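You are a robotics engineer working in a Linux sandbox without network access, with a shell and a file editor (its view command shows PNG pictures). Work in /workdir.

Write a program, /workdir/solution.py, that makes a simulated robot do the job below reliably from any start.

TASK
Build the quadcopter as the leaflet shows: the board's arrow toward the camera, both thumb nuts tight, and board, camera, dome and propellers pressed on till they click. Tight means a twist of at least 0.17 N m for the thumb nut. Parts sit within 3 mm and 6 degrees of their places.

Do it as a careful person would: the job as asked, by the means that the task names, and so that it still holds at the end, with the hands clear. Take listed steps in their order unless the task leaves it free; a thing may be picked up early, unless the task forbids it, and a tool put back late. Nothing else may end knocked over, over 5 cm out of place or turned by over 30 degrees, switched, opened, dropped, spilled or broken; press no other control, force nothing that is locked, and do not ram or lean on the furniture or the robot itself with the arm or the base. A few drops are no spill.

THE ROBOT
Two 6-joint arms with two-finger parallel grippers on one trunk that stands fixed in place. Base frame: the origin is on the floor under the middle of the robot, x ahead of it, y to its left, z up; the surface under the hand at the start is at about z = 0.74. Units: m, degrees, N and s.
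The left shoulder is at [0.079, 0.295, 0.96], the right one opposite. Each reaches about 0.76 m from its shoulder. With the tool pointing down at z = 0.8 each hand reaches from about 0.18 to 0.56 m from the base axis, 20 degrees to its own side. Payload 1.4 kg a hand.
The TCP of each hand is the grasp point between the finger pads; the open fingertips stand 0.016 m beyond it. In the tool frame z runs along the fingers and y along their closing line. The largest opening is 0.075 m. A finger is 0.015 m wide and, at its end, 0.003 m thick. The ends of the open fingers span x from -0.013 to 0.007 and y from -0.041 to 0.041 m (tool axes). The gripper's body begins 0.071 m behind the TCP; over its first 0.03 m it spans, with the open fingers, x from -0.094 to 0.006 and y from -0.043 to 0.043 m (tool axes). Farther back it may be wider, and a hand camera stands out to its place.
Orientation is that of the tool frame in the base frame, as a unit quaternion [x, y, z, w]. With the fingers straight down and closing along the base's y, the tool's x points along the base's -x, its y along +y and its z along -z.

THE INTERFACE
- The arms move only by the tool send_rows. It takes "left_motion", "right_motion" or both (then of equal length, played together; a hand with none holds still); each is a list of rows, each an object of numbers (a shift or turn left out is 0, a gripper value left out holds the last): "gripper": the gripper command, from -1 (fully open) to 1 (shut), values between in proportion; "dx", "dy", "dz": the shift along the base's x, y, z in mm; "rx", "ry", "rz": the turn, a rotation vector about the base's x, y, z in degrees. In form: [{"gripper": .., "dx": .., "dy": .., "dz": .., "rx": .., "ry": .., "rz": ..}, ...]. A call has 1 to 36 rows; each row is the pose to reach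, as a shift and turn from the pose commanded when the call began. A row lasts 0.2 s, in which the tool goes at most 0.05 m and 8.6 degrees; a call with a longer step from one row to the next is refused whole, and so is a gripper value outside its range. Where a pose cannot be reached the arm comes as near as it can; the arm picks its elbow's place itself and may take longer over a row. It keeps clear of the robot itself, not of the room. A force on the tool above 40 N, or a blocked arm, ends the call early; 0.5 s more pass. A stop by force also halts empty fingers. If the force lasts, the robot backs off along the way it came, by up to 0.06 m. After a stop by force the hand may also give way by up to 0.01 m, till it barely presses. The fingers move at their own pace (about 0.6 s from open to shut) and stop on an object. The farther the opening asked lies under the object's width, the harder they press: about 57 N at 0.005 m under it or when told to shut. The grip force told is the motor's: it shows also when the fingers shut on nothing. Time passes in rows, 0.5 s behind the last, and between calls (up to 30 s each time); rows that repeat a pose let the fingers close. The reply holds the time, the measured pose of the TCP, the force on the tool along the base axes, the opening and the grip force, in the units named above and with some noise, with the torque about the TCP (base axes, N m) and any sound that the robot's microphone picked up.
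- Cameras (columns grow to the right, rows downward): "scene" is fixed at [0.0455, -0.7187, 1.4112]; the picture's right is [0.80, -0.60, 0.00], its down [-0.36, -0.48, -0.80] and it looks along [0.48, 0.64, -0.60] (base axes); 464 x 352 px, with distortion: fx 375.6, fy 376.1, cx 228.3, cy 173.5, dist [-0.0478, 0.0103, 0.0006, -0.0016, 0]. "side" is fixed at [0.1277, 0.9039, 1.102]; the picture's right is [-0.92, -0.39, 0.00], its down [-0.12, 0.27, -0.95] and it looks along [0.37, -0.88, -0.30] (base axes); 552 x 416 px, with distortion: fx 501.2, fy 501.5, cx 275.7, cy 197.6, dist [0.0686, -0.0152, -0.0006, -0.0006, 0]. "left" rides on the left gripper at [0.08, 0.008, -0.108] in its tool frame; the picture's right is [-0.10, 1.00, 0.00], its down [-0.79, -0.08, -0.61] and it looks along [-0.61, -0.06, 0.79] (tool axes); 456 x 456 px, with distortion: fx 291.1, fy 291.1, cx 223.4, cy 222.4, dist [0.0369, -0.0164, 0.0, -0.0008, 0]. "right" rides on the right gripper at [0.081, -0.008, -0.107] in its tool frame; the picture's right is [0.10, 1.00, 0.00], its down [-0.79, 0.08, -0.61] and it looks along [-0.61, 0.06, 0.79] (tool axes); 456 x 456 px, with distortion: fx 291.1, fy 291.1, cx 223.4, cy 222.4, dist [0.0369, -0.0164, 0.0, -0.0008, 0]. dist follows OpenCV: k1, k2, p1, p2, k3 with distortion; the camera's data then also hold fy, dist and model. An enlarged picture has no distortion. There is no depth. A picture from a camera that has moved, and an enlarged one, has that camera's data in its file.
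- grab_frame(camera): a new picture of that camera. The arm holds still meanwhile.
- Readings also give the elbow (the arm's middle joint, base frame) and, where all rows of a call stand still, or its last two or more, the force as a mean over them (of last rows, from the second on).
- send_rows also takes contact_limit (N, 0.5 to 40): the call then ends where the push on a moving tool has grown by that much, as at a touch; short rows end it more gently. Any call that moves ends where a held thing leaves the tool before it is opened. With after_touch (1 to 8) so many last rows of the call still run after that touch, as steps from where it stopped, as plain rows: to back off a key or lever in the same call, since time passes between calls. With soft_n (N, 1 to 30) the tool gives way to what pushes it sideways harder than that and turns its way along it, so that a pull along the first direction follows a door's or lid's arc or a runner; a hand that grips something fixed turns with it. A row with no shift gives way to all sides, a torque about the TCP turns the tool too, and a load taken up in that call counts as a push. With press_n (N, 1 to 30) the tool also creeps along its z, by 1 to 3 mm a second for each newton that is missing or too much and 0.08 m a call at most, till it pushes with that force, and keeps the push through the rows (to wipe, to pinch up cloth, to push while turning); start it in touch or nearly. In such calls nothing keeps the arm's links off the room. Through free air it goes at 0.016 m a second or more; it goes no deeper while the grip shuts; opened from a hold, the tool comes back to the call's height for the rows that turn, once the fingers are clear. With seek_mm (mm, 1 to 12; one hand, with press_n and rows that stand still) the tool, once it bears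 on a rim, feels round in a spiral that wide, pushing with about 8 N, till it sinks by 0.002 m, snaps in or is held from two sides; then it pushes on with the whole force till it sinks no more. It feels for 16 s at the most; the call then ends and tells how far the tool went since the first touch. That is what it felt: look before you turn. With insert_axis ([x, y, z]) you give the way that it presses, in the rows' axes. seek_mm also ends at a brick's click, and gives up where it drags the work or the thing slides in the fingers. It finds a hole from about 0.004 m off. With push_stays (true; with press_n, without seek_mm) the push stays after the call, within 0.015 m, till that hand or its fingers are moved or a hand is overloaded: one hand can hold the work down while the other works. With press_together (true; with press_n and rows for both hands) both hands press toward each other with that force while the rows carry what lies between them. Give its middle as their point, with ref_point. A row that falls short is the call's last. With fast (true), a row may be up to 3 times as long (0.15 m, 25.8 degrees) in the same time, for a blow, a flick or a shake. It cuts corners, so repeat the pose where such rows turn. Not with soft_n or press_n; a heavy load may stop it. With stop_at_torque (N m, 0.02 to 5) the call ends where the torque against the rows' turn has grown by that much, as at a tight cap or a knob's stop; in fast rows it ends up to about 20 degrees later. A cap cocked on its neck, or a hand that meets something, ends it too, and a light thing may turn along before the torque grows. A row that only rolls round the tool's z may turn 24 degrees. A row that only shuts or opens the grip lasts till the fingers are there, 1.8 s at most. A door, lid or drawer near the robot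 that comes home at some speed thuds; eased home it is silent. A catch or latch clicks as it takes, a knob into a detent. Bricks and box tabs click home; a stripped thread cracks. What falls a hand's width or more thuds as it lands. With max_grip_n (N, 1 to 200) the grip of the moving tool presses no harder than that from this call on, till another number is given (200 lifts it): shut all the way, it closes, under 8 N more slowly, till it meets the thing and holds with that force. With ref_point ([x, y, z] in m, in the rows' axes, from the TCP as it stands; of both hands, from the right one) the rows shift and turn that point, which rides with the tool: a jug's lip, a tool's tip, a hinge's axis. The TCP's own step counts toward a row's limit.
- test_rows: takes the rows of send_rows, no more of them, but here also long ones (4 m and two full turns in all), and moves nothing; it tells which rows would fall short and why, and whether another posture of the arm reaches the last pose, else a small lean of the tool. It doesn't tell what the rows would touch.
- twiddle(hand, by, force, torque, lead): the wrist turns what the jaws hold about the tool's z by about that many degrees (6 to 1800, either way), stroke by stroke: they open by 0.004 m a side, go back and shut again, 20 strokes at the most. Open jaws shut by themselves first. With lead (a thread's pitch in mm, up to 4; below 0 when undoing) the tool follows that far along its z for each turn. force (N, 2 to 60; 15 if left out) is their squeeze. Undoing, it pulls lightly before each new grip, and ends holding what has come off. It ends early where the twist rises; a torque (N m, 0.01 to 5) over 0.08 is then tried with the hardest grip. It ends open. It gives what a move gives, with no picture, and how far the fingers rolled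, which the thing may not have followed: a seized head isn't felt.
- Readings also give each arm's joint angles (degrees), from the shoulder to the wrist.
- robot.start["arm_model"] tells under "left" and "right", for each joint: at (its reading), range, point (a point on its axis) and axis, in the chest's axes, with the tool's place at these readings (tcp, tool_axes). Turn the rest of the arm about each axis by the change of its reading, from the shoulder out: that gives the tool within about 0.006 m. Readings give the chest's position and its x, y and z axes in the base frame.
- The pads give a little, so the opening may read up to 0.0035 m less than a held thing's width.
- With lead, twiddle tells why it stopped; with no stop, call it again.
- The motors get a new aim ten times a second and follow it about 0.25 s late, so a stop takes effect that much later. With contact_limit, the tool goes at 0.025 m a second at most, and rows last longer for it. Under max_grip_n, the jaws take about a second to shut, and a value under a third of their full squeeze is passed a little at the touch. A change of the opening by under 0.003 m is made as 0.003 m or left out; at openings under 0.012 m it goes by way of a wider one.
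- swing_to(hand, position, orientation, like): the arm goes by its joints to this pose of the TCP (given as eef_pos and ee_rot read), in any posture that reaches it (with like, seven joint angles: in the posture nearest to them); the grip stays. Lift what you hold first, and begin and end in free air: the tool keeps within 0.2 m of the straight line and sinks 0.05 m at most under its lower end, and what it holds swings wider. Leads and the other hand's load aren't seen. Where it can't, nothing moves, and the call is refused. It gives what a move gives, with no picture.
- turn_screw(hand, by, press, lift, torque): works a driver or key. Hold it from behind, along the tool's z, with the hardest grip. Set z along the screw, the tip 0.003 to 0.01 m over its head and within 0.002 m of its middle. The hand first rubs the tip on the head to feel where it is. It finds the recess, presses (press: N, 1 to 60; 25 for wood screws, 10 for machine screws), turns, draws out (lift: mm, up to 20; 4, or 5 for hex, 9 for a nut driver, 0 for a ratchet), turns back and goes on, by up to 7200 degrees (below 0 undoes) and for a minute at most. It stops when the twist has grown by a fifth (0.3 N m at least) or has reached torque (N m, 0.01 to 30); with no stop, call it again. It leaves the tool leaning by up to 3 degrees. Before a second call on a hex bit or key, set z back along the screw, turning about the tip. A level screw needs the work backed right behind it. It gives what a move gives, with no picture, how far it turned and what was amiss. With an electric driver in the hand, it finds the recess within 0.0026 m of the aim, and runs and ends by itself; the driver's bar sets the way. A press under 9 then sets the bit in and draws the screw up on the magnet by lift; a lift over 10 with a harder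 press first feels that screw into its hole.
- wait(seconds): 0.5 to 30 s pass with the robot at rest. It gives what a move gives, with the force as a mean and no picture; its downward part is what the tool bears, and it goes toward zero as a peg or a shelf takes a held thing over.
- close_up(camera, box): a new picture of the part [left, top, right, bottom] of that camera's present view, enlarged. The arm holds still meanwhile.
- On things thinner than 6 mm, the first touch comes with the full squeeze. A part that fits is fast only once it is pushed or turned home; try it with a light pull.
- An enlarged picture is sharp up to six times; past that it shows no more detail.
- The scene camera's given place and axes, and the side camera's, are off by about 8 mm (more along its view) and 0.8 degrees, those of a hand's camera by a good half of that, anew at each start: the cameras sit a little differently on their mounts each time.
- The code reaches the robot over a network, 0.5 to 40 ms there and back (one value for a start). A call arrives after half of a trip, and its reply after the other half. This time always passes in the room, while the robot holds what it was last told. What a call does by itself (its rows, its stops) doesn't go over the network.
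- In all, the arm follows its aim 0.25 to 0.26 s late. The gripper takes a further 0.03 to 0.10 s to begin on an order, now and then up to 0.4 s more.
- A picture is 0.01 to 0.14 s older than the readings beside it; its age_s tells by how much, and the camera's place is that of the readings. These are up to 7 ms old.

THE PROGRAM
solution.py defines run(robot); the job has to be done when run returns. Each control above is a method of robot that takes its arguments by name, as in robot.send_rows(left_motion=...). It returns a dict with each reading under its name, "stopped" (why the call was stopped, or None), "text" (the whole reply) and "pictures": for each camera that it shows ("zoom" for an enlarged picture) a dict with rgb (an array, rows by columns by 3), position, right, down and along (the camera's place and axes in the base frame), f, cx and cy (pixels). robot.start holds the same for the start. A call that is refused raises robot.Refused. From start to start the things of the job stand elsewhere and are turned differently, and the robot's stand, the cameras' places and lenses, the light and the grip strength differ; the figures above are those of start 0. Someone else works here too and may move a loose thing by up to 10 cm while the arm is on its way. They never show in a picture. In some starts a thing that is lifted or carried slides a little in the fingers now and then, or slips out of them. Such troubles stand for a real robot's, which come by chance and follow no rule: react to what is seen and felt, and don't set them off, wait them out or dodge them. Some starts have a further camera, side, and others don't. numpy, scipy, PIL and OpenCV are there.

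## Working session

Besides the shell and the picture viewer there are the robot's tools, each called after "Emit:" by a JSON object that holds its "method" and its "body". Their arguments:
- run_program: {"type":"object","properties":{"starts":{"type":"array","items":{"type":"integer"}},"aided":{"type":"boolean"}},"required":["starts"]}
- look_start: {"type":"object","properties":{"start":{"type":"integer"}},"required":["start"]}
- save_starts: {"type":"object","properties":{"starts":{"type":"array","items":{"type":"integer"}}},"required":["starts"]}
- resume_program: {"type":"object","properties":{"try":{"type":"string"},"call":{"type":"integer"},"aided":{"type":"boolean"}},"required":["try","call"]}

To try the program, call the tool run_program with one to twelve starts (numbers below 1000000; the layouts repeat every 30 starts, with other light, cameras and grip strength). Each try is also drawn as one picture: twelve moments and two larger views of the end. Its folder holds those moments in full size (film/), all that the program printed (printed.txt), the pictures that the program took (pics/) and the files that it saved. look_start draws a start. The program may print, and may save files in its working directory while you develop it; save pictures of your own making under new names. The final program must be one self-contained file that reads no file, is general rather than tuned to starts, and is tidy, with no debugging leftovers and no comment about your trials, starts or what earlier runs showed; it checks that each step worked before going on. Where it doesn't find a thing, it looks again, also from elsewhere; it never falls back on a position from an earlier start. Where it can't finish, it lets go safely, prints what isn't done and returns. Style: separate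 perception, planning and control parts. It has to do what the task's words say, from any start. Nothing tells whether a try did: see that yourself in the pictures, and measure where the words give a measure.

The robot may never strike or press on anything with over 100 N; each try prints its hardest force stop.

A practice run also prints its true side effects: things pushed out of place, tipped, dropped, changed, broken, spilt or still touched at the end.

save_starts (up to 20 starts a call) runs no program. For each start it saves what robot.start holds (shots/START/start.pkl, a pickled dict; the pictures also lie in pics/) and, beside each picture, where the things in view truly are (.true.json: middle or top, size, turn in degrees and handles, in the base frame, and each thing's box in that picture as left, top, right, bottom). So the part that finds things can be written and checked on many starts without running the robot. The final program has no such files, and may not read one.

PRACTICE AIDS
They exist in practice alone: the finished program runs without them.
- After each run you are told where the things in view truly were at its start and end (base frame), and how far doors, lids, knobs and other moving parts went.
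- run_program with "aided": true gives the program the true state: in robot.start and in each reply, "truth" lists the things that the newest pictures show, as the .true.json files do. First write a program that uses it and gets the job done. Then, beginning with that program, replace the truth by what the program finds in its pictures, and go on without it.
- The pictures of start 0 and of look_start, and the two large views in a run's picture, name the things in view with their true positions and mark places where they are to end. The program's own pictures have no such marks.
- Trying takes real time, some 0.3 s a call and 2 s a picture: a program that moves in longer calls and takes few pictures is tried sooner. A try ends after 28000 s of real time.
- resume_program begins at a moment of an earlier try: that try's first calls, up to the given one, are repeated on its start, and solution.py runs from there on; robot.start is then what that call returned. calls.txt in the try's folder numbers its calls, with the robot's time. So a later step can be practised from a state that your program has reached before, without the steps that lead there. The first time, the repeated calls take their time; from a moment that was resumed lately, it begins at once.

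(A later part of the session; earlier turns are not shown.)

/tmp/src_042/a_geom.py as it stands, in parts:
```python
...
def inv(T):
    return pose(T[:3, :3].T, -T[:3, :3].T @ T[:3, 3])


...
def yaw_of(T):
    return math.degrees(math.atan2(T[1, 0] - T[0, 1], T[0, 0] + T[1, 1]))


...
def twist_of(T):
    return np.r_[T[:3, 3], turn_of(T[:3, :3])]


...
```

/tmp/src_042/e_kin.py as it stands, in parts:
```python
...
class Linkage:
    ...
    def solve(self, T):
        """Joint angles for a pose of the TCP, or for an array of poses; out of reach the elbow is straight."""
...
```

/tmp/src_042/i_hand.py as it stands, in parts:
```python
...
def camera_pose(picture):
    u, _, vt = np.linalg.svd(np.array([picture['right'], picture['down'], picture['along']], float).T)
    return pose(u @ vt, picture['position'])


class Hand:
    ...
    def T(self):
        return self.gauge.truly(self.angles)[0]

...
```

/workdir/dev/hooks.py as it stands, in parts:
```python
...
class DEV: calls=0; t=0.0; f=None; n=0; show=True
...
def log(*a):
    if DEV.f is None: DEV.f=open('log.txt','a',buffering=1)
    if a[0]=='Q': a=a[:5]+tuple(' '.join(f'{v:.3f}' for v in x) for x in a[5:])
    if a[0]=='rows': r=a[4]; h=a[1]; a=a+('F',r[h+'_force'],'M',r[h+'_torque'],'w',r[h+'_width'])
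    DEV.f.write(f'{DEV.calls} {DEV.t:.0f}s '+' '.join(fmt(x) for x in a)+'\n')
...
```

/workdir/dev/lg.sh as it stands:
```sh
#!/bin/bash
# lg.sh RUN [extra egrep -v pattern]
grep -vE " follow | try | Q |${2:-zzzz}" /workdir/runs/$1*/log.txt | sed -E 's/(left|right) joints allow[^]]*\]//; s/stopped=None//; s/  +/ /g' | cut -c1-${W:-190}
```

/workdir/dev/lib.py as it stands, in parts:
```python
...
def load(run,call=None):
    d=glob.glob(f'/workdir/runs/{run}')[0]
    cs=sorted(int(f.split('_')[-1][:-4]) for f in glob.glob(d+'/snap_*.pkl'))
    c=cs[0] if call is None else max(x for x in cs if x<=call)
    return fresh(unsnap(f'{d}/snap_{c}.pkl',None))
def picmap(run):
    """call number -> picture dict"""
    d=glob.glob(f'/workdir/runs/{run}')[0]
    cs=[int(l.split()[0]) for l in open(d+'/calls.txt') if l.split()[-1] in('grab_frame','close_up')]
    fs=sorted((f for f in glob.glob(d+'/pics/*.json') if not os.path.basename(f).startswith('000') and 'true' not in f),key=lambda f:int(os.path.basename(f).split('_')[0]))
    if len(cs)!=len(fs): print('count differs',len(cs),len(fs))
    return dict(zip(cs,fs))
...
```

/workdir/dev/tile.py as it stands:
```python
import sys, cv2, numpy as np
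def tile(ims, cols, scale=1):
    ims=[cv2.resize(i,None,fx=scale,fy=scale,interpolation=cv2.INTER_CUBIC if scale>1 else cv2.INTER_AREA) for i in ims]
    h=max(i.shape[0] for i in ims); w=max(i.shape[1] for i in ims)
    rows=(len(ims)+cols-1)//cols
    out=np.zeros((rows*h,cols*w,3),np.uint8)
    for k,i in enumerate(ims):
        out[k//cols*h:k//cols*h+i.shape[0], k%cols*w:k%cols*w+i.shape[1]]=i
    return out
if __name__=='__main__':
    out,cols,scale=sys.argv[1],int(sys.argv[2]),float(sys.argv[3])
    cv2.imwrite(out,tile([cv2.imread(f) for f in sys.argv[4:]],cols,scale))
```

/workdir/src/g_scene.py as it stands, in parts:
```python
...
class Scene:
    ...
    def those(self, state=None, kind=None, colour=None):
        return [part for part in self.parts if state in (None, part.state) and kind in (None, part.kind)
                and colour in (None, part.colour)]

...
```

```bash
cd /workdir && d=runs/042_start127; ls $d/o12[0-1]* | xargs -n1 basename | tr '\n' ' '; python3 dev/tile.py v/a.png 2 1.5 $d/o1208_held.jpg $d/o1210_inspect.jpg; ls $d/snap* | xargs -n1 basename | sort -t_ -k2 -n | tail -4; grep -E "follow .*grey hub" $d/log.txt | awk '$1>1000' | cut -c1-130 | awk 'NR%3==0' | head -40
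```

```text
o1200_look.jpg o1201_held.jpg o1202_held.jpg o1203_look.jpg o1204_inspect.jpg o1206_look.jpg o1207_held.jpg o1208_held.jpg o1209_look.jpg o1210_inspect.jpg o1212_look.jpg o1213_held.jpg o1214_held.jpg o1215_look.jpg o1216_inspect.jpg o1218_look.jpg o1219_held.jpg snap_1121.pkl
snap_1136.pkl
snap_1151.pkl
snap_1171.pkl
1022 1125s follow right grey hub 0.00 5.44 0.54 422.00 1.30 [-0.54 -0.6   0.12  0.01 -0.12  0.09]
1063 1174s follow left grey hub 0.00 7.09 0.27 340.60 4.77 [-0.65  2.21  1.2  -0.2  -0.24 -0.3 ]
1082 1190s follow left grey hub 0.41 5.25 0.35 1197.60 8.69 [1.06 1.02 0.96 0.13 0.13 1.17]
1121 1218s follow left grey hub 0.19 17.15 0.44 1038.80 5.96 [-0.45  0.37  1.06 -0.41  0.65 -0.27]
1185 1285s follow left grey hub 0.00 9.63 0.43 938.20 4.04 [-0.25  1.15  1.03 -0.19  0.36  1.37]
1190 1288s follow left grey hub 0.00 35.71 0.49 490.60 1.54 [-0.61  1.15  0.56 -0.48  0.1   0.53]
1194 1292s follow left grey hub 0.00 23.92 0.43 922.40 1.96 [-0.03  1.44  0.73 -0.14  0.46  1.65]
1198 1292s follow left grey hub 0.00 24.31 0.44 884.00 2.23 [ 0.07  1.32  0.92 -0.17  0.42  1.63]
1203 1296s follow left grey hub 0.00 28.76 0.42 876.80 2.06 [-0.21  1.31  1.02 -0.18  0.33  1.48]
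1208 1299s follow left grey hub 0.00 63.18 0.48 492.80 1.58 [ 0.15  0.74  0.62 -0.51  0.13  0.41]
1212 1303s follow left grey hub 0.00 36.44 0.43 910.00 2.19 [ 0.08  1.43  1.05 -0.18  0.35  1.47]
1216 1303s follow left grey hub 0.00 37.03 0.44 878.80 1.77 [-0.19  1.31  0.83 -0.19  0.39  1.33]
1221 1306s follow left grey hub 0.00 39.14 0.43 928.00 2.39 [ 0.41  1.87  0.93 -0.09  0.49  2.03]
1226 1309s follow left grey hub 0.00 83.09 0.44 479.00 1.53 [ 0.19  0.85  0.08 -0.58 -0.02  0.7 ]
1230 1313s follow left grey hub 0.00 44.83 0.44 949.80 2.21 [ 0.57  1.12  1.07 -0.13  0.34  1.73]
1234 1313s follow left grey hub 0.00 45.55 0.45 913.60 2.54 [ 0.16  0.76  0.95 -0.2   0.51  1.51]
```

View /workdir/v/a.png

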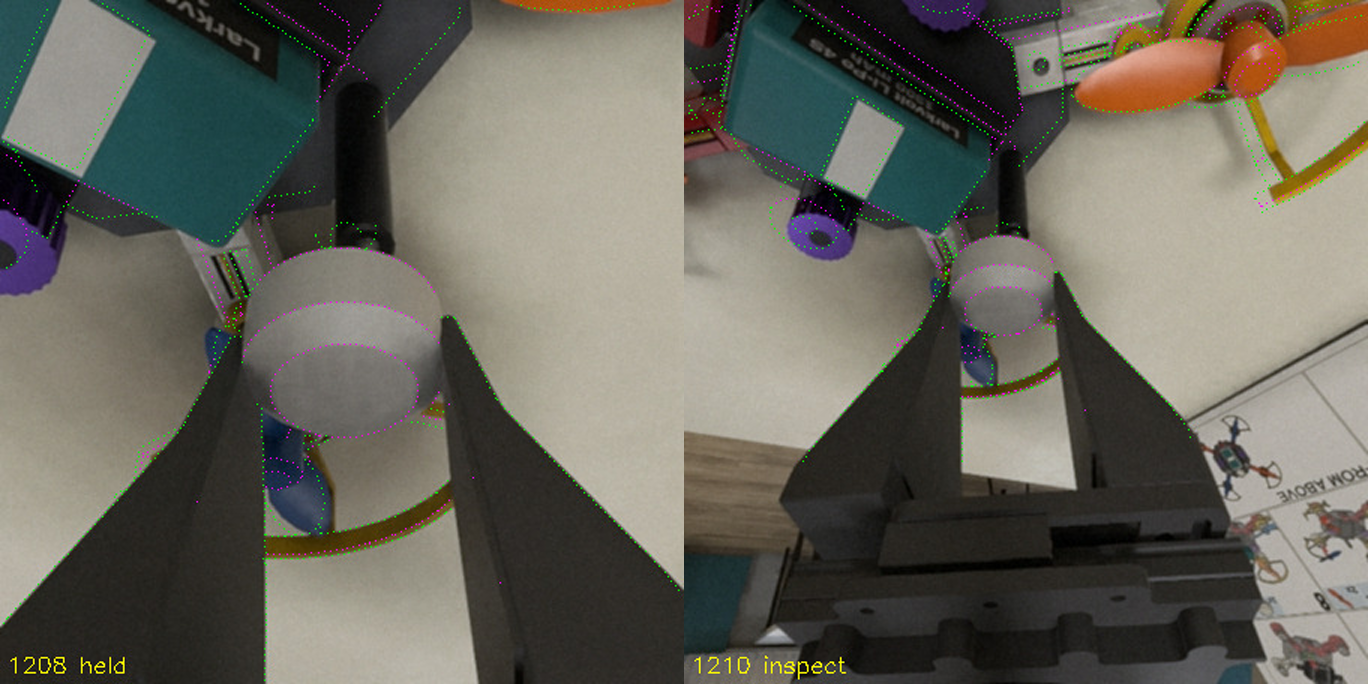

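```bash
cd /workdir && export OMP_NUM_THREADS=1 OPENBLAS_NUM_THREADS=1; grep -E "follow .*grey hub|MOVE|RAKED|misfit|SETB|LOST" runs/042_start127/log.txt | awk '$1>960 && $1<1186' | cut -c1-130; cat > /tmp/h3.py <<'EOF'
exec(open('/workdir/dev/lib.py').read())
run='042_start127'; m=picmap(run); b=load(run,1171); sc=b.scene
for p in sc.those('mounted'):
    s=[s for st in b.steps for s in st if s.part is p][0]; print(p,twist_of(inv(s.local)@p.local)/U)
print(sc.hub.T[:2,3],yaw_of(sc.hub.T))
EOF
python3 /tmp/h3.py
```

```text
962 1061s follow left grey hub 0.06 9.00 0.77 227.00 1.50 [ 1.29  3.76  0.5   0.06 -0.13  1.05]
966 1066s RAKED blue prop loose [ 76.88 -37.77] 81.10 [ 75.38 -37.56] 82.93 [ 68.36 -37.34] 121.16
966 1066s MOVE blue prop right 14.47 tilt 52.00 [ 75.38 -37.56] [ 66.83 -36.98] 122.55 aside
979 1087s follow left grey hub 0.07 5.15 0.75 212.40 2.15 [ 0.73 -0.58 -0.19 -0.09 -0.2   0.25]
989 1096s RAKED blue prop loose [ 75.61 -37.66] 81.10 [ 69.14 -36.8 ] 77.87 [ 66.83 -36.98] 122.55
989 1096s MOVE blue prop right 9.46 tilt 40.00 [ 69.14 -36.8 ] [ 53. -36.] 30.00 aside
1007 1112s MOVE blue prop right 1.79 tilt 0.00 [ 52.96 -35.97] [ 46.54 -12.13] -49.33 seat
1009 1115s follow right grey hub 0.00 6.54 0.20 95.80 8.63 [-2.02 -4.75  0.33  0.2  -0.42 -0.82]
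1018 1123s follow right grey hub 0.00 11.55 0.65 456.60 76.85 [  1.87 -14.44   1.04  -0.29  -0.3   -0.23]
1022 1125s follow right grey hub 0.00 5.44 0.54 422.00 1.30 [-0.54 -0.6   0.12  0.01 -0.12  0.09]
1034 1140s follow right grey hub 0.00 8.86 0.57 550.00 0.49 [ 0.16 -0.37  0.49 -0.06 -0.09  0.16]
1035 1140s follow right grey hub 0.00 9.85 0.70 810.00 2.04 [-0.07 -0.34  1.11 -0.22 -0.07  0.14]
1035 1140s misfit blue prop 0.75 195.00 [ 0.65  0.07 -0.17 -0.1  -0.16 -0.6 ]
1035 1140s MOVE teal battery left 11.07 tilt 40.00 [66.16  9.46] [63.84 10.89] 46.93 aside
1051 1164s RAKED teal battery loose [66.15  9.47] 8.55 [63.93  9.83] 31.62 [63.84 10.89] 46.93
1051 1164s MOVE teal battery left 4.96 tilt 48.00 [63.93  9.83] [49. 18.] 60.00 aside
1063 1174s follow left grey hub 0.00 7.09 0.27 340.60 4.77 [-0.65  2.21  1.2  -0.2  -0.24 -0.3 ]
1070 1180s follow left grey hub 0.00 9.80 0.65 361.80 1.46 [-0.48 -1.66  0.37 -0.25  0.03 -0.18]
1070 1180s MOVE teal battery left 0.74 tilt 0.00 [48.9  17.97] [37.3  -2.75] 81.14 seat
1072 1183s follow left grey hub 0.08 5.33 0.66 386.00 16.57 [ 3.25  1.88 -0.41 -0.58 -0.03  2.08]
1082 1190s follow left grey hub 0.41 5.25 0.35 1197.60 8.69 [1.06 1.02 0.96 0.13 0.13 1.17]
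1086 1193s follow left grey hub 0.33 5.55 0.35 1234.40 3.61 [0.3  0.53 0.39 0.33 0.   0.75]
1120 1218s follow left grey hub 0.40 7.20 0.39 1320.40 2.68 [0.15 1.   0.71 0.32 0.07 0.85]
1121 1218s follow left grey hub 0.19 17.15 0.44 1038.80 5.96 [-0.45  0.37  1.06 -0.41  0.65 -0.27]
1121 1218s misfit teal battery 0.91 248.00 [-0.32 -0.42  1.38  0.27  0.32 -0.09]
1121 1218s MOVE white dome left 13.91 tilt 58.00 [74.58 17.45] [70.14 19.01] -31.20 aside
1136 1238s RAKED white dome loose [74.54 17.46] -0.42 [73.09 17.58] -1.05 [70.14 19.01] -31.20
1136 1238s MOVE white dome left 10.95 tilt 52.00 [73.09 17.58] [67.24 18.18] 20.20 aside
1151 1258s RAKED white dome loose [73.07 17.72] -1.05 [70.94 17.95] -0.33 [67.24 18.18] 20.20
1151 1258s MOVE white dome left 7.08 tilt 48.00 [70.94 17.95] [57. 18.] 0.00 aside
1171 1275s MOVE white dome left 1.34 tilt 16.00 [57.04 17.97] [43.04 -3.74] -38.63 seat
1182 1285s follow left grey hub 0.00 9.63 0.44 928.80 4.19 [-0.38  1.17  1.06 -0.22  0.38  1.32]
1184 1285s follow left grey hub 0.00 18.73 0.46 515.60 1.94 [-0.23  0.96  0.52 -0.44  0.19  0.44]
1185 1285s follow left grey hub 0.00 9.63 0.43 938.20 4.04 [-0.25  1.15  1.03 -0.19  0.36  1.37]
black plate [3.32 4.29 0.   0.   0.   1.78]
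teal battery [0. 0. 0. 0. 0. 0.]
red arm [-0.58 -0.92  0.    0.    0.    0.03]
red arm [-0.71  0.44  0.    0.    0.    0.74]
white arm [-0.15  0.54  0.    0.    0.    1.46]
white arm [ 5.63  8.46  0.    0.    0.   -0.  ]
yellow guard [0. 0. 0. 0. 0. 0.]
yellow guard [0. 0. 0. 0. 0. 0.]
yellow guard [0. 0. 0. 0. 0. 0.]
yellow guard [0. 0. 0. 0. 0. 0.]
blue prop [0. 0. 0. 0. 0. 0.]
blue prop [0. 0. 0. 0. 0. 0.]
orange prop [0. 0. 0. 0. 0. 0.]
orange prop [0. 0. 0. 0. 0. 0.]
green board [0. 0. 0. 0. 0. 0.]
red camera [0. 0. 0. 0. 0. 0.]
purple nut [0. 0. 0. 0. 0. 0.]
purple nut [0.   0.   0.04 0.   0.   0.  ]
[ 0.37 -0.03] -98.63477633429336
```

```bash
cd /workdir && export OMP_NUM_THREADS=1 OPENBLAS_NUM_THREADS=1; cat > /tmp/h3.py <<'EOF'
exec(open('/workdir/dev/lib.py').read())
run='042_start127'
for c in (700,900,940,966,989,1007,1035,1070,1121):
    b=load(run,c); sc=b.scene; print(DEV.calls,sc.hub.T[:2,3]*100,round(yaw_of(sc.hub.T),1))
EOF
python3 /tmp/h3.py; W=200 dev/lg.sh 042_start127 "zzz" | awk '$1>=966 && $1<=1024' | cut -c1-150; grep -E "follow .*(hub|white arm)" runs/042_start127/log.txt | awk '$1>=975 && $1<=1024' | cut -c1-130
```

```text
586 [37.67 -3.42] -94.7
878 [37.79 -3.36] -93.9
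913 [37.78 -3.19] -95.4
966 [37.88 -3.29] -94.5
989 [37.84 -3.3 ] -94.3
1007 [37.84 -3.3 ] -94.3
1035 [36.32 -3.39] -94.1
1070 [37.3  -2.74] -98.8
1121 [37.24 -2.85] -98.7
966 1066s confirm blue prop 0.66 148.40 (0.93 1.00) 1.26
966 1066s RAKED blue prop loose [ 76.88 -37.77] 81.10 [ 75.38 -37.56] 82.93 [ 68.36 -37.34] 121.16
966 1066s SNAP 966
966 1066s MOVE blue prop right 14.47 tilt 52.00 [ 75.38 -37.56] [ 66.83 -36.98] 122.55 aside
967 1072s rows right 13 {} F [11.4, -1.4, -0.5] M [-0.02, 0.11, 0.05] w 0.00
970 1074s rows right 4 {} F [-8.0, 1.4, 2.5] M [0.04, -0.03, 0.05] w 0.00
971 1074s moved? 0.55 [ 0.72 -1.5 -1.86 -0.08 -0.07 -0.61]
972 1075s rows right 2 {} F [0.9, -0.9, -0.3] M [-0.01, 0.06, 0.04] w 0.00
972 1075s take error [ 0.87 -0.14 -0.75 -0.09 0.27 -0.19]
973 1076s rows right 1 {} F [-12.2, 2.6, 5.1] M [0.0, 0.08, -0.02] w 0.00
974 1080s rows right 20 {} F [3.1, -0.5, -0.6] M [-0.02, -0.05, -0.02] w 0.00
975 1081s rows right 1 {} F [-1.0, 0.1, -1.2] M [-0.08, -0.03, -0.02] w 0.00
976 1082s rows right 3 {} F [2.6, -1.0, -3.4] M [-0.07, -0.09, 0.05] w 0.00
977 1086s rows right 15 {} F [0.8, 0.9, 0.7] M [-0.08, -0.05, -0.11] w 0.08
978 1087s rows left 5 {} F [3.8, 0.9, 1.8] M [0.01, 0.06, -0.07] w 0.07
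980 1089s rows left 5 {} F [2.9, 0.6, 1.2] M [0.02, -0.07, 0.06] w 0.07
981 1092s rows right 11 {} F [-12.5, 0.7, -1.8] M [0.01, 0.03, 0.07] w 0.08
983 1092s confirm blue prop 0.05 243.20 (0.72 1.00) 2.84
984 1093s rows right 3 {} F [6.9, -1.7, 1.9] M [0.02, 0.05, 0.02] w 0.08
986 1093s confirm blue prop 0.06 188.60 (0.50 1.00) 0.31
987 1096s rows right 9 {} F [-9.7, 5.3, -0.9] M [-0.07, -0.02, -0.11] w 0.08
989 1096s confirm blue prop 0.66 177.20 (0.95 1.00) 2.70
989 1096s RAKED blue prop loose [ 75.61 -37.66] 81.10 [ 69.14 -36.8 ] 77.87 [ 66.83 -36.98] 122.55
989 1096s SNAP 989
989 1096s MOVE blue prop right 9.46 tilt 40.00 [ 69.14 -36.8 ] [ 53. -36.] 30.00 aside
990 1100s rows right 8 {} F [-14.6, 2.1, 0.4] M [0.0, -0.08, 0.11] w 0.03
992 1100s moved? 0.62 [ 0.37 0.24 0.21 -0.03 0.37 -0.49]
993 1101s rows right 2 {} F [-2.9, 0.4, 1.4] M [0.02, 0.08, 0.04] w 0.03
995 1102s rows right 2 {} F [-7.3, 0.8, 2.3] M [-0.01, 0.06, -0.01] w 0.03
995 1102s take error [ 1.12 -0.63 0.19 -0.14 0.2 0. ]
996 1103s rows right 1 {} F [-3.5, 0.4, 0.4] M [-0.01, 0.01, 0.02] w 0.01
996 1103s gripped blue prop 13.30 15.00
997 1104s rows right 3 {} F [-11.5, 1.7, -1.5] M [-0.01, -0.12, 0.07] w 0.01
998 1104s held blue prop 0.66 124.20 [-0.27 0.73 -0.14 -0.59 1.58 -3.8 ] free 0.64 [-0.14 0.11 -0.2 -1.16 1.8 -2.94]
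999 1107s rows right 8 {} F [-0.2, -0.9, -0.7] M [-0.06, 0.05, 0.07] w 0.01
1001 1107s held blue prop 0.60 148.80 [-0.6 1.21 0.11 -0.61 1.05 -1.82] free 0.63 [-0.8 2.07 0.49 -1.32 1.88 -4.07]
1002 1108s rows right 3 {} F [-0.2, 0.4, 2.5] M [0.01, 0.08, 0.0] w 0.01
1003 1108s held blue prop 0.73 108.00 [-0.41 0.64 -0.1 -0.56 1.49 -3.24] free 0.66 [-0.05 -0.42 -0.26 -1.52 1.98 -2.61]
1004 1110s rows right 3 {} F [0.6, 0.3, 1.4] M [-0.02, 0.07, -0.06] w 0.01
1004 1110s DOWN -0.43
1005 1111s rows right 1 {} F [-1.0, 0.5, 1.4] M [-0.01, 0.02, 0.02] w 0.02
1006 1112s rows right 3 {} F [-2.8, 0.0, -3.2] M [0.0, -0.05, 0.07] w 0.02
1007 1112s SNAP 1007
1007 1112s MOVE blue prop right 1.79 tilt 0.00 [ 52.96 -35.97] [ 46.54 -12.13] -49.33 seat
1008 1115s rows right 13 {} F [-9.2, 1.3, -0.8] M [-0.03, -0.04, -0.02] w 0.03
1009 1115s moved? 0.78 [ -1.42 -11.49 -0.24 -0.12 0.21 -0.59]
1011 1117s rows right 2 {} F [6.0, -1.4, 0.9] M [-0.02, 0.04, -0.02] w 0.03
1013 1118s rows right 2 {} F [11.0, -1.2, -2.2] M [-0.05, 0.07, -0.08] w 0.03
1013 1118s take error [ 0.34 -0.43 0.91 -0.1 -0.22 0.1 ]
1014 1119s rows right 1 {} F [-2.9, 0.0, 0.0] M [-0.01, -0.04, 0.0] w 0.01
1014 1119s gripped blue prop 14.10 15.00
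1015 1120s rows right 3 {} F [-9.6, 0.8, -1.7] M [0.01, -0.07, 0.02] w 0.01
1016 1120s held blue prop 0.72 158.00 [ 0.87 0.41 -0.21 0.35 -0.2 0.02] free 0.73 [ 1.28 0.46 -0.7 0.23 -0.44 0.04]
1017 1123s rows right 12 {} F [8.7, 3.7, -0.2] M [-0.13, -0.01, 0.07] w 0.01
1018 1123s moved? 0.66 [ 2.23 -14.71 0.6 0.06 -0.25 0.06]
1019 1123s held blue prop 0.71 159.60 [ 0.72 0.27 -0.01 -0.19 -0.21 0.06] free 0.70 [ 0.89 0.24 -0.09 -0.35 -0.56 -0. ]
1020 1123s held blue prop 0.71 159.00 [ 0.77 0.26 -0.04 -0.28 -0.22 0.05] free 0.70 [ 0.91 0.24 -0.08 -0.41 -0.6 -0.01]
1021 1125s rows right 1 {} F [8.0, 3.5, -1.0] M [-0.03, 0.05, 0.05] w 0.01
1022 1125s moved? 0.56 [-0.55 -0.65 0.09 0.03 -0.14 0.11]
1023 1125s held blue prop 0.72 160.60 [ 0.74 0.29 0.07 -0.28 -0.22 0.07] free 0.71 [ 0.66 0.25 0.22 -0.33 -0.42 0.01]
1024 1126s rows right 2 {} F [0.1, -0.6, 0.1] M [-0.01, 0.04, 0.02] w 0.01
979 1087s follow left grey hub 0.07 5.15 0.75 212.40 2.15 [ 0.73 -0.58 -0.19 -0.09 -0.2   0.25]
1009 1115s follow right grey hub 0.00 6.54 0.20 95.80 8.63 [-2.02 -4.75  0.33  0.2  -0.42 -0.82]
1018 1123s follow right grey hub 0.00 11.55 0.65 456.60 76.85 [  1.87 -14.44   1.04  -0.29  -0.3   -0.23]
1020 1123s follow right white arm 0.54 9.95 0.78 627.60 2.74 [-0.41 -0.05  1.11 -0.37  0.2   0.03]
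1022 1125s follow right grey hub 0.00 5.44 0.54 422.00 1.30 [-0.54 -0.6   0.12  0.01 -0.12  0.09]
1023 1125s follow right white arm 0.44 5.21 0.78 525.80 1.43 [-0.44  0.09  0.41 -0.28 -0.21  0.02]
```

```bash
cd /workdir && export OMP_NUM_THREADS=1 OPENBLAS_NUM_THREADS=1; cat > /tmp/h3.py <<'EOF'
exec(open('/workdir/dev/lib.py').read())
run='042_start127'
for c in (600,700,750,800,850,900,940,1007,1035,1070,1121):
    b=load(run,c); sc=b.scene; print(DEV.calls,[ (twist_of(inv(s.local)@s.part.local)/U)[[0,1,5]].round(1).tolist() for st in b.steps for s in st if s.part and s.kind in('arm','plate')])
EOF
python3 /tmp/h3.py; grep -B1 -E "moved\?" runs/042_start127/log.txt | grep -A1 -E "follow .* (white arm|black plate)" | awk '$1>480' | cut -c1-130
```

```text
586 [[-0.0, -0.1, 0.1], [0.0, 0.0, 0.0], [0.0, 0.0, 0.0], [0.0, 0.0, 0.0], [0.0, 0.0, 0.0]]
586 [[-0.0, -0.1, 0.1], [0.0, 0.0, 0.0], [0.0, 0.0, 0.0], [0.0, 0.0, 0.0], [0.0, 0.0, 0.0]]
750 [[5.7, 8.5, -0.0], [0.2, 0.4, 1.2], [0.0, 0.0, 0.0], [0.0, 0.0, 0.0], [0.0, 0.0, 0.0]]
777 [[5.7, 8.5, -0.0], [0.1, 0.6, 1.2], [0.0, 0.0, 0.0], [0.0, 0.0, 0.0], [0.0, 0.0, 0.0]]
850 [[5.7, 8.5, -0.0], [0.1, 0.6, 1.3], [-0.4, -0.8, 0.1], [-0.5, 0.3, 0.7], [0.0, 0.0, 0.0]]
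878 [[5.6, 8.5, -0.0], [0.1, 0.6, 1.3], [-0.6, -0.9, 0.0], [-0.5, 0.3, 0.7], [0.0, 0.0, 0.0]]
913 [[5.6, 8.5, -0.0], [-0.1, 0.6, 1.5], [-0.6, -0.9, 0.0], [-0.5, 0.3, 0.7], [0.0, 0.0, 0.0]]
1007 [[5.6, 8.5, -0.0], [-0.1, 0.6, 1.5], [-0.6, -0.9, 0.0], [-0.7, 0.4, 0.7], [0.0, 0.0, 0.0]]
1035 [[5.6, 8.5, -0.0], [-0.1, 0.6, 1.5], [-0.6, -0.9, 0.0], [-0.7, 0.4, 0.7], [0.0, 0.0, 0.0]]
1070 [[5.6, 8.5, -0.0], [-0.1, 0.5, 1.5], [-0.6, -0.9, 0.0], [-0.7, 0.4, 0.7], [0.0, 0.0, 0.0]]
1121 [[5.6, 8.5, -0.0], [-0.1, 0.6, 1.5], [-0.6, -0.9, 0.0], [-0.7, 0.4, 0.7], [3.4, 4.6, 1.8]]
737 825s follow right white arm 0.43 7.49 0.15 158.40 3.49 [-0.61  1.62 -0.03  0.08 -0.08  0.14]
737 825s moved? 0.77 [ 6.14  8.37  0.41 -0.23 -0.48 -0.36]
1084 1190s follow left black plate 0.44 12.92 0.42 181.40 8.96 [ 2.21  2.97  0.27  0.59 -0.48 -0.54]
1084 1190s moved? 0.67 [ 3.36  4.73  0.27  0.11 -0.14  1.8 ]
1117 1215s follow left black plate 0.43 8.18 0.60 269.40 1.64 [-0.4   0.77 -0.18  0.01 -0.11  0.1 ]
1117 1215s moved? 0.60 [-0.4   0.78 -0.17  0.03 -0.12  0.1 ]
```

```bash
cd /workdir && grep -vE " Q | try |follow .* (yellow guard|.* prop|teal|white dome)" runs/042_start127/log.txt | awk '$1>=714 && $1<=738' | sed -E 's/stopped=None//; s/  +/ /g' | cut -c1-140
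```

```text
714 801s rows right 1 {} right joints allow a turn about the tool's z of=[160.0, -70.0] F [-4.6, -5.2, 1.0] M [0.1, 0.01, 0.36] w 0.02
714 801s TURN 83 0.10 0.26 23.30 [ 1.02 1.52 -0.16 -0.24 0.54 -1.45]
715 802s rows right 1 {} right joints allow a turn about the tool's z of=[160.0, -80.0] F [-2.0, 0.1, -0.1] M [-0.09, 0.18, 0.38] w 0.02
715 802s TURN 75 0.10 0.28 23.30 [ 1.7 0.44 -0.15 -0.07 0.48 -1.71]
716 803s rows right 1 {} right joints allow a turn about the tool's z of=[160.0, -80.0] F [-0.6, -1.0, 0.4] M [-0.05, -0.01, 0.09] w 0.04
717 804s rows right 2 {} right joints allow a turn about the tool's z of=[160.0, -80.0] F [-1.0, 0.2, -1.5] M [0.04, -0.03, 0.02] w 0.04
718 805s rows left 1 {} left joints allow a turn about the tool's z of=[30.0, -210.0] F [-2.8, -0.2, 0.6] M [-0.04, -0.03, 0.02] w 0.04
719 806s rows left 2 {} left joints allow a turn about the tool's z of=[30.0, -210.0] F [6.1, -1.8, -1.4] M [-0.01, -0.03, 0.0] w 0.04
720 806s follow right grey hub 0.78 11.31 0.69 797.60 0.59 [-0.04 -1.63 0.25 -0.22 -0.04 0.26]
721 806s follow right grey hub 0.46 4.71 0.62 949.80 2.34 [ 0.16 -0.12 0.1 0.14 -0.2 -0.62]
721 806s moved? 0.62 [ 0.18 -0.11 0.09 0.15 -0.22 -0.64]
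721 806s misfit purple nut 0.82 114.80 [-0.77 0.19 0.94 -0.43 0.5 2.97]
721 806s SNAP 721
721 806s MOVE yellow guard right 2.38 tilt 0.00 [ 58.21 -23.15] [ 45.3 -12.4] -49.42 seat
722 811s rows left 19 {} left joints allow a turn about the tool's z of=[110.0, -130.0] F [5.7, 1.6, 2.5] M [-0.01, 0.06, 0.04] w 0.08
723 812s rows right 1 {} right joints allow a turn about the tool's z of=[160.0, -80.0] F [-0.8, -0.9, -1.4] M [0.02, -0.04, 0.05] w 0.04
724 817s rows right 22 {} right joints allow a turn about the tool's z of=[30.0, -20.0] F [-9.9, -0.6, -1.3] M [-0.02, -0.04, 0.02] w 0.05
725 818s rows right 1 {} right joints allow a turn about the tool's z of=[20.0, -20.0] F [-15.3, 0.3, -1.0] M [0.07, -0.07, 0.14] w 0.05
728 819s rows right 2 {} right joints allow a turn about the tool's z of=[20.0, -30.0] F [1.0, 0.2, 1.5] M [-0.02, 0.06, 0.05] w 0.05
730 821s rows right 3 {} right joints allow a turn about the tool's z of=[20.0, -30.0] F [-8.1, -0.4, 1.5] M [-0.04, 0.0, 0.04] w 0.05
730 821s take error [-0.51 -0.23 0.12 0.16 -0.04 0.18]
731 822s rows right 1 {} right joints allow a turn about the tool's z of=[20.0, -30.0] F [-6.8, -0.7, 1.3] M [-0.02, -0.01, -0.02] w 0.04
731 822s gripped yellow guard 36.30 39.20
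732 823s rows right 3 {} right joints allow a turn about the tool's z of=[20.0, -10.0] F [-12.8, -0.2, -2.6] M [0.04, -0.05, -0.03] w 0.04
733 823s held yellow guard 0.78 547.20 [ 0.5 0.16 -0.38 -0.14 -0.41 -0.88] free 0.80 [ 0.72 0.16 -0.69 -0.22 -0.64 -0.89]
734 825s rows right 7 {} right joints allow a turn about the tool's z of=[40.0, -190.0] F [2.9, 0.4, -0.5] M [0.01, 0.0, -0.09] w 0.04
735 825s follow right grey hub 0.03 5.75 0.19 246.00 1.55 [-0.92 -0.24 0.03 -0.05 0.17 0.32]
735 825s moved? 0.68 [ 4.16 -12.17 -1.4 -0.35 0.09 1.6 ]
736 825s held yellow guard 0.79 551.80 [ 0.5 0.14 -0.36 -0.11 -0.36 -0.87] free 0.80 [ 0.68 0.16 -0.65 -0.18 -0.63 -0.92]
737 825s held yellow guard 0.78 552.80 [ 0.49 0.13 -0.36 -0.09 -0.39 -0.86] free 0.78 [ 0.68 0.16 -0.67 -0.17 -0.65 -0.91]
737 825s follow right white arm 0.43 7.49 0.15 158.40 3.49 [-0.61 1.62 -0.03 0.08 -0.08 0.14]
737 825s moved? 0.77 [ 6.14 8.37 0.41 -0.23 -0.48 -0.36]
738 827s rows right 2 {} right joints allow a turn about the tool's z of=[50.0, -190.0] F [0.9, 0.2, 1.1] M [-0.04, 0.02, -0.02] w 0.04
```

```bash
cd /workdir && export OMP_NUM_THREADS=1 OPENBLAS_NUM_THREADS=1; d=runs/042_start127; grep -E "^(734|735|736|737) " $d/log.txt | grep -E "follow|moved| Q " | cut -c1-260; sed -n 734,737p $d/calls.txt; python3 - <<'EOF'
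exec(open('/workdir/dev/lib.py').read())
m=picmap('042_start127')
for c in (735,736,737):
    p=json.load(open(m[c])); print(c,p['position'],p['along'],p['age_s'])
EOF
python3 dev/tile.py v/a.png 2 1.4 $d/o0735_look.jpg $d/o0737_held.jpg
```

```text
734 825s Q right True True True 18.638 39.633 81.596 53.661 -0.082 70.186 18.635 39.913 80.610 53.888 -0.291 70.395 1.000 -1.000 1.000 -1.000 -1.000 -1.000 -0.027 -0.010 0.016 -0.062 -0.081 0.114 0.064 0.389 0.170 0.139 0.115 0.239
735 825s follow right grey hub 0.03 5.75 0.19 246.00 1.55 [-0.92 -0.24  0.03 -0.05  0.17  0.32]
735 825s moved? 0.68 [  4.16 -12.17  -1.4   -0.35   0.09   1.6 ]
737 825s follow right white arm 0.43 7.49 0.15 158.40 3.49 [-0.61  1.62 -0.03  0.08 -0.08  0.14]
737 825s moved? 0.77 [ 6.14  8.37  0.41 -0.23 -0.48 -0.36]
734 825.1 s send_rows
735 825.4 s grab_frame
736 825.6 s close_up
737 825.7 s close_up
735 [0.3982, -0.0655, 0.9547] [0.5003, -0.4108, -0.7623] 0.026
736 [0.3981, -0.0655, 0.9546] [0.4996, -0.4111, -0.7625] 0.045
737 [0.397, -0.0662, 0.9532] [0.4945, -0.4132, -0.7647] 0.041
```

View /workdir/v/a.png

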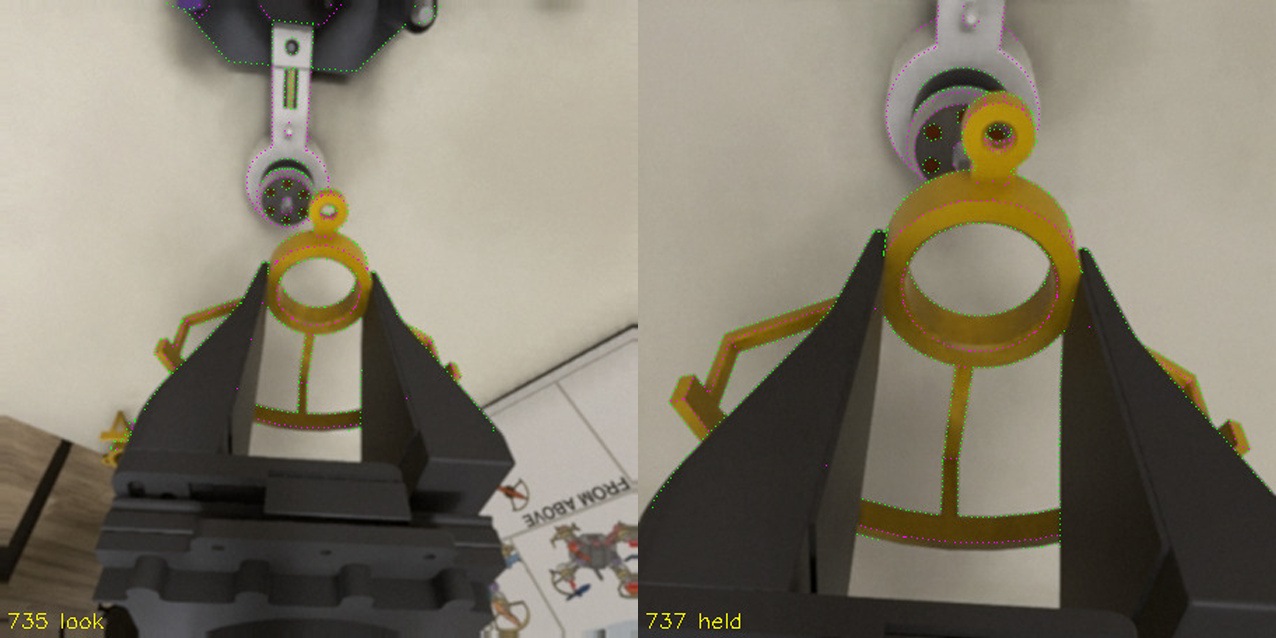

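```bash
cd /workdir && export OMP_NUM_THREADS=1 OPENBLAS_NUM_THREADS=1; python3 - <<'EOF'
exec(open('/workdir/dev/lib.py').read())
m=picmap('042_start127'); b=load('042_start127',721); h=b.hands[1]
for c in (735,736,737,739,740):
    if c in m:
        p=json.load(open(m[c])); print(c,h.linkage.solve(camera_pose(p)@inv(h.told_mount)),p['age_s'])
EOF
python3 - <<'EOF'
import glob,re,numpy as np
# accepted big moves
for f in sorted(glob.glob('/workdir/runs/04[12]*/log.txt')):
    L=open(f).read().split('\n'); out=[]
    for a,b in zip(L,L[1:]):
        if ' moved? ' in b and ' follow ' in a:
            s=float(b.split()[3]); v=np.array(re.findall(r'-?\d+\.\d*',b.split('[')[1]),float); t=a.split(); s0=float(t[8])
            if s>.62 and s>s0+.05 and np.hypot(*v[:2])>4: out.append(f"{t[0]}:{t[5]}({np.hypot(*v[:2]):.0f})")
    print(f.split('/')[-2],' '.join(out))
EOF
```

```text
735 [18.53 39.8  80.57 53.66 -0.35 70.23] 0.026
736 [18.53 39.81 80.59 53.69 -0.34 70.24] 0.045
737 [18.49 39.83 80.92 53.72 -0.33 70.22] 0.041
739 [18.5  41.91 83.31 49.82 -0.48 68.05] 0.03
740 [18.5  41.91 83.31 49.82 -0.48 68.05] 0.029
041_start103 
041_start104 
041_start106 
041_start107 
041_start108 
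041_start109 
041_start111 48:arm(7) 293:nut(10) 293:dome(14) 293:guard(15) 295:nut(13) 307:dome(14) 343:dome(9) 345:nut(10) 357:dome(11) 642:prop(13) 642:arm(13) 642:guard(16) 642:guard(20) 644:arm(14) 644:prop(15) 644:guard(18) 644:guard(22)
041_start112 
041_start115 
041_start117 
041_start90 
041_start99 139:nut(8)
042_start118 
042_start119 
042_start122 
042_start126 
042_start127 735:hub(13) 737:arm(10) 762:hub(12) 891:prop(6) 1009:hub(12) 1063:hub(12) 1084:plate(6)
042_start128 
042_start129 
042_start135 
042_start140 
042_start143 208:board(5) 215:hub(8) 215:battery(22) 215:prop(19) 383:guard(7) 383:guard(12) 431:nut(21) 431:hub(20) 431:battery(43) 435:nut(22)
042_start144 828:guard(9)
042_start146 
```

```bash
cd /workdir && export OMP_NUM_THREADS=1 OPENBLAS_NUM_THREADS=1; python3 - <<'EOF'
exec(open('/workdir/dev/lib.py').read())
for run,rs in (('042_start143',[(213,220),(381,385),(429,437)]),('041_start111',[(291,296),(640,646)])):
    m=picmap(run); b=load(run); print(run,b.hands[0].linkage.crook)
    L=open(f'/workdir/runs/{run}/log.txt').read().split('\n'); T=dict((int(l.split()[0]),l.split()[1]) for l in open(f'/workdir/runs/{run}/calls.txt') if l[0].isdigit())
    for a,z in rs:
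        for c in range(a,z+1):
            ls=[l for l in L if l.startswith(f'{c} ')]
            q=[l for l in ls if ' Q ' in l]; r=[l for l in ls if ' rows ' in l]
            if q: t=q[-1].split(); print(c,T[c],'move',r[0].split()[3:5],'target',np.array(t[7:13],float),'got',np.array(t[13:19],float))
            if c in m:
                p=json.load(open(m[c])); fs=[l.split() for l in ls if ' follow ' in l]
                h=b.hands[0 if (fs and fs[0][3]=='left') or m[c].endswith('left.json') else 1]
                print(c,T[c],h.name,h.linkage.solve(camera_pose(p)@inv(h.told_mount)),p['age_s'],[f[8] for f in fs])
        print()
EOF
```

```text
042_start143 13.74966326141734
213 210.2 left [-45.68  54.06  72.3   49.74   1.65 -42.71] 0.043 ['0.76']
214 212.9 move ['right', '10'] target [  6.27  67.69  38.6   82.72 -49.22  -8.36] got [  6.17  67.11  39.15  83.46 -49.06  -8.14]
215 213.1 right [  6.31  67.14  38.81  82.64 -49.09  -7.97] 0.046 ['0.34', '0.34', '0.71', '0.53', '0.74', '0.85']
216 213.5 right [  6.34  67.11  39.32  82.54 -49.11  -7.97] 0.035 []
217 214.9 move ['right', '4'] target [ 12.49  67.78  57.02  57.33 -48.74   1.28] got [ 12.48  67.8   58.09  57.07 -49.04   1.29]
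218 215.2 right [ 12.59  67.77  57.91  56.93 -48.98   1.47] 0.042 ['0.77', '0.57', '0.34', '0.28', '0.77', '0.69']
219 215.5 right [ 12.56  67.79  57.92  56.94 -48.98   1.46] 0.031 []
220 216.7 move ['right', '3'] target [ 13.7   72.12  53.09  55.47 -49.04   2.73] got [ 13.71  71.97  53.38  55.35 -49.05   2.8 ]

381 373.6 move ['left', '21'] target [ 29.05   1.64 104.6   69.73   1.3   16.84] got [ 28.88   1.53 104.55  69.94   1.18  16.89]
382 376.3 move ['right', '11'] target [-3.64 63.22 40.66 80.68 -1.79 84.32] got [-3.62 63.45 39.05 82.61 -1.79 84.51]
383 376.6 right [-3.56 63.46 37.93 82.48 -1.83 84.52] 0.028 ['0.82', '0.83', '0.63', '0.61', '0.88', '0.26']
384 376.9 right [-3.57 63.33 38.64 82.37 -1.82 84.5 ] 0.05 ['0.75']
385 378.2 move ['right', '3'] target [-3.66 67.21 46.89 70.85 -1.86 84.2 ] got [-3.58 66.41 47.88 70.09 -1.92 84.15]

429 415.3 right [ 6.1  53.44 40.88 80.13 -2.08 -2.48] 0.05 []
430 416.8 move ['right', '3'] target [ 6.12 32.63 80.2  51.52 -1.9  -2.22] got [ 6.1  32.88 80.62 50.68 -1.73 -1.88]
431 417.1 right [ 6.13 32.94 81.69 50.69 -1.71 -1.95] 0.034 ['0.05', '0.14', '0.13', '0.07', '0.20', '0.15']
432 417.5 right [ 6.18 32.76 82.   50.69 -1.69 -1.92] 0.026 []
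433 417.7 right [ 6.05 32.84 80.28 51.14 -1.8  -2.02] 0.029 []
434 419.0 move ['right', '3'] target [ 1.36 44.96 56.31 73.21 -1.79 -1.92] got [ 1.43 44.46 57.03 73.13 -1.85 -1.81]
435 419.2 right [ 1.44 44.59 56.77 73.27 -1.77 -1.85] 0.03 ['0.05', '0.55', '0.80', '0.91']
436 419.4 right [ 1.44 44.59 56.77 73.26 -1.77 -1.85] 0.053 []
437 419.6 right [ 1.44 44.59 56.77 73.26 -1.77 -1.85] 0.022 []

041_start111 13.74982876038581
291 325.2 right [18.07 37.2  64.77 76.91 -2.29  2.1 ] 0.115 ['0.77', '0.79', '0.75', '0.82', '0.75', '0.74', '0.73']
292 326.7 move ['right', '4'] target [20.73 51.99 42.88 66.53 -2.38 -0.09] got [20.54 51.96 42.95 66.88 -2.46 -0.07]
293 327.0 right [20.55 52.04 41.54 66.74 -2.47 -0.06] 0.119 ['0.14', '0.23', '0.24']
294 329.1 move ['right', '6'] target [ 1.23 51.22 43.56 69.66 -1.88  0.32] got [ 1.32 50.25 45.65 68.56 -1.47  0.59]
295 329.3 right [ 1.16 50.32 45.59 68.55 -1.6   0.59] 0.106 ['0.81', '0.80', '0.12']
296 331.2 move ['right', '6'] target [-14.91  36.57  65.17  76.66  -2.67  -5.64] got [-14.87  36.78  65.2   77.05  -2.39  -5.43]

640 824.6 right [ 1.04 52.57 40.7  71.1  -1.72  0.53] 0.117 ['0.81', '0.82', '0.84']
641 826.4 move ['right', '6'] target [-15.    36.76  64.74  76.83  -2.88  -5.69] got [-14.99  36.84  65.79  76.3   -2.41  -5.67]
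642 826.7 right [-14.98  36.92  66.7   76.29  -2.4   -5.66] 0.131 ['0.40', '0.23', '0.15', '0.21']
643 828.5 move ['right', '5'] target [-1.75 19.3  89.51 77.85 -2.37 -2.44] got [-2.   19.34 88.96 78.22 -2.38 -2.59]
644 828.8 right [-1.89 19.19 89.13 78.08 -2.39 -2.54] 0.108 ['0.89', '0.89', '0.82', '0.86', '0.27', '0.20', '0.15', '0.25']
645 831.0 move ['right', '7'] target [ 38.48   3.99 103.93  79.42  -2.77  22.72] got [ 38.31   4.49 103.22  79.71  -2.76  22.45]
646 831.3 right [ 38.28   4.47 103.24  79.66  -2.76  22.5 ] 0.134 ['0.81', '0.82', '0.83', '0.67', '0.72', '0.70', '0.87', '0.79']
```

```bash
cd /workdir && export OMP_NUM_THREADS=1 OPENBLAS_NUM_THREADS=1; cat > /tmp/h4.py <<'EOF'
exec(open('/workdir/dev/lib.py').read())
import collections,re
rows=[]
for d in sorted(glob.glob('/workdir/runs/042_*'))+['/workdir/runs/041_start111']:
    run=os.path.basename(d); m=picmap(run); b=load(run); H={h.name:h for h in b.hands}
    by=collections.defaultdict(list)
    for l in open(d+'/log.txt'):
        t=l.split()
        if t and t[0].isdigit(): by[int(t[0])].append(t)
    for c,f in m.items():
        q=[t for t in by[c-1] if t[2]=='Q']; fs=[t for t in by[c] if t[2]=='follow' and float(t[9])>60]
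        if q and fs and fs[0][3]==q[-1][3]:
            h=H[q[-1][3]]; p=json.load(open(f)); a=h.linkage.solve(camera_pose(p)@inv(h.told_mount)); got=np.array(q[-1][13:19],float); tg=np.array(q[-1][7:13],float)
            off=np.array(re.findall(r'-?\d+\.\d*',' '.join(fs[0][11:])),float)
            rows.append((np.abs(a-got).max(),np.median([float(t[8]) for t in fs]),np.median([float(t[10]) for t in fs]),a[2],abs(a[2]-tg[2]),p['age_s']))
r=np.array(rows); print(len(r))
for lo,hi in ((0,.05),(.05,.1),(.1,.2),(.2,.3),(.3,.45),(.45,.7),(.7,9)):
    s=r[(r[:,0]>=lo)&(r[:,0]<hi)]; print(lo,hi,len(s),'bad score',np.sum(s[:,1]<.5),'surprise>8',np.sum(s[:,2]>8),'median surprise',np.median(s[:,2]).round(1),'elbow',np.median(s[:,3]).round())
EOF
python3 /tmp/h4.py
```

```text
2887
0 0.05 9 bad score 0 surprise>8 0 median surprise 1.0 elbow 96.0
0.05 0.1 228 bad score 0 surprise>8 6 median surprise 1.0 elbow 84.0
0.1 0.2 1013 bad score 3 surprise>8 25 median surprise 1.1 elbow 83.0
0.2 0.3 692 bad score 8 surprise>8 9 median surprise 1.0 elbow 87.0
0.3 0.45 517 bad score 5 surprise>8 16 median surprise 1.0 elbow 78.0
0.45 0.7 271 bad score 4 surprise>8 5 median surprise 1.2 elbow 64.0
0.7 9 157 bad score 6 surprise>8 14 median surprise 1.8 elbow 56.0
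```

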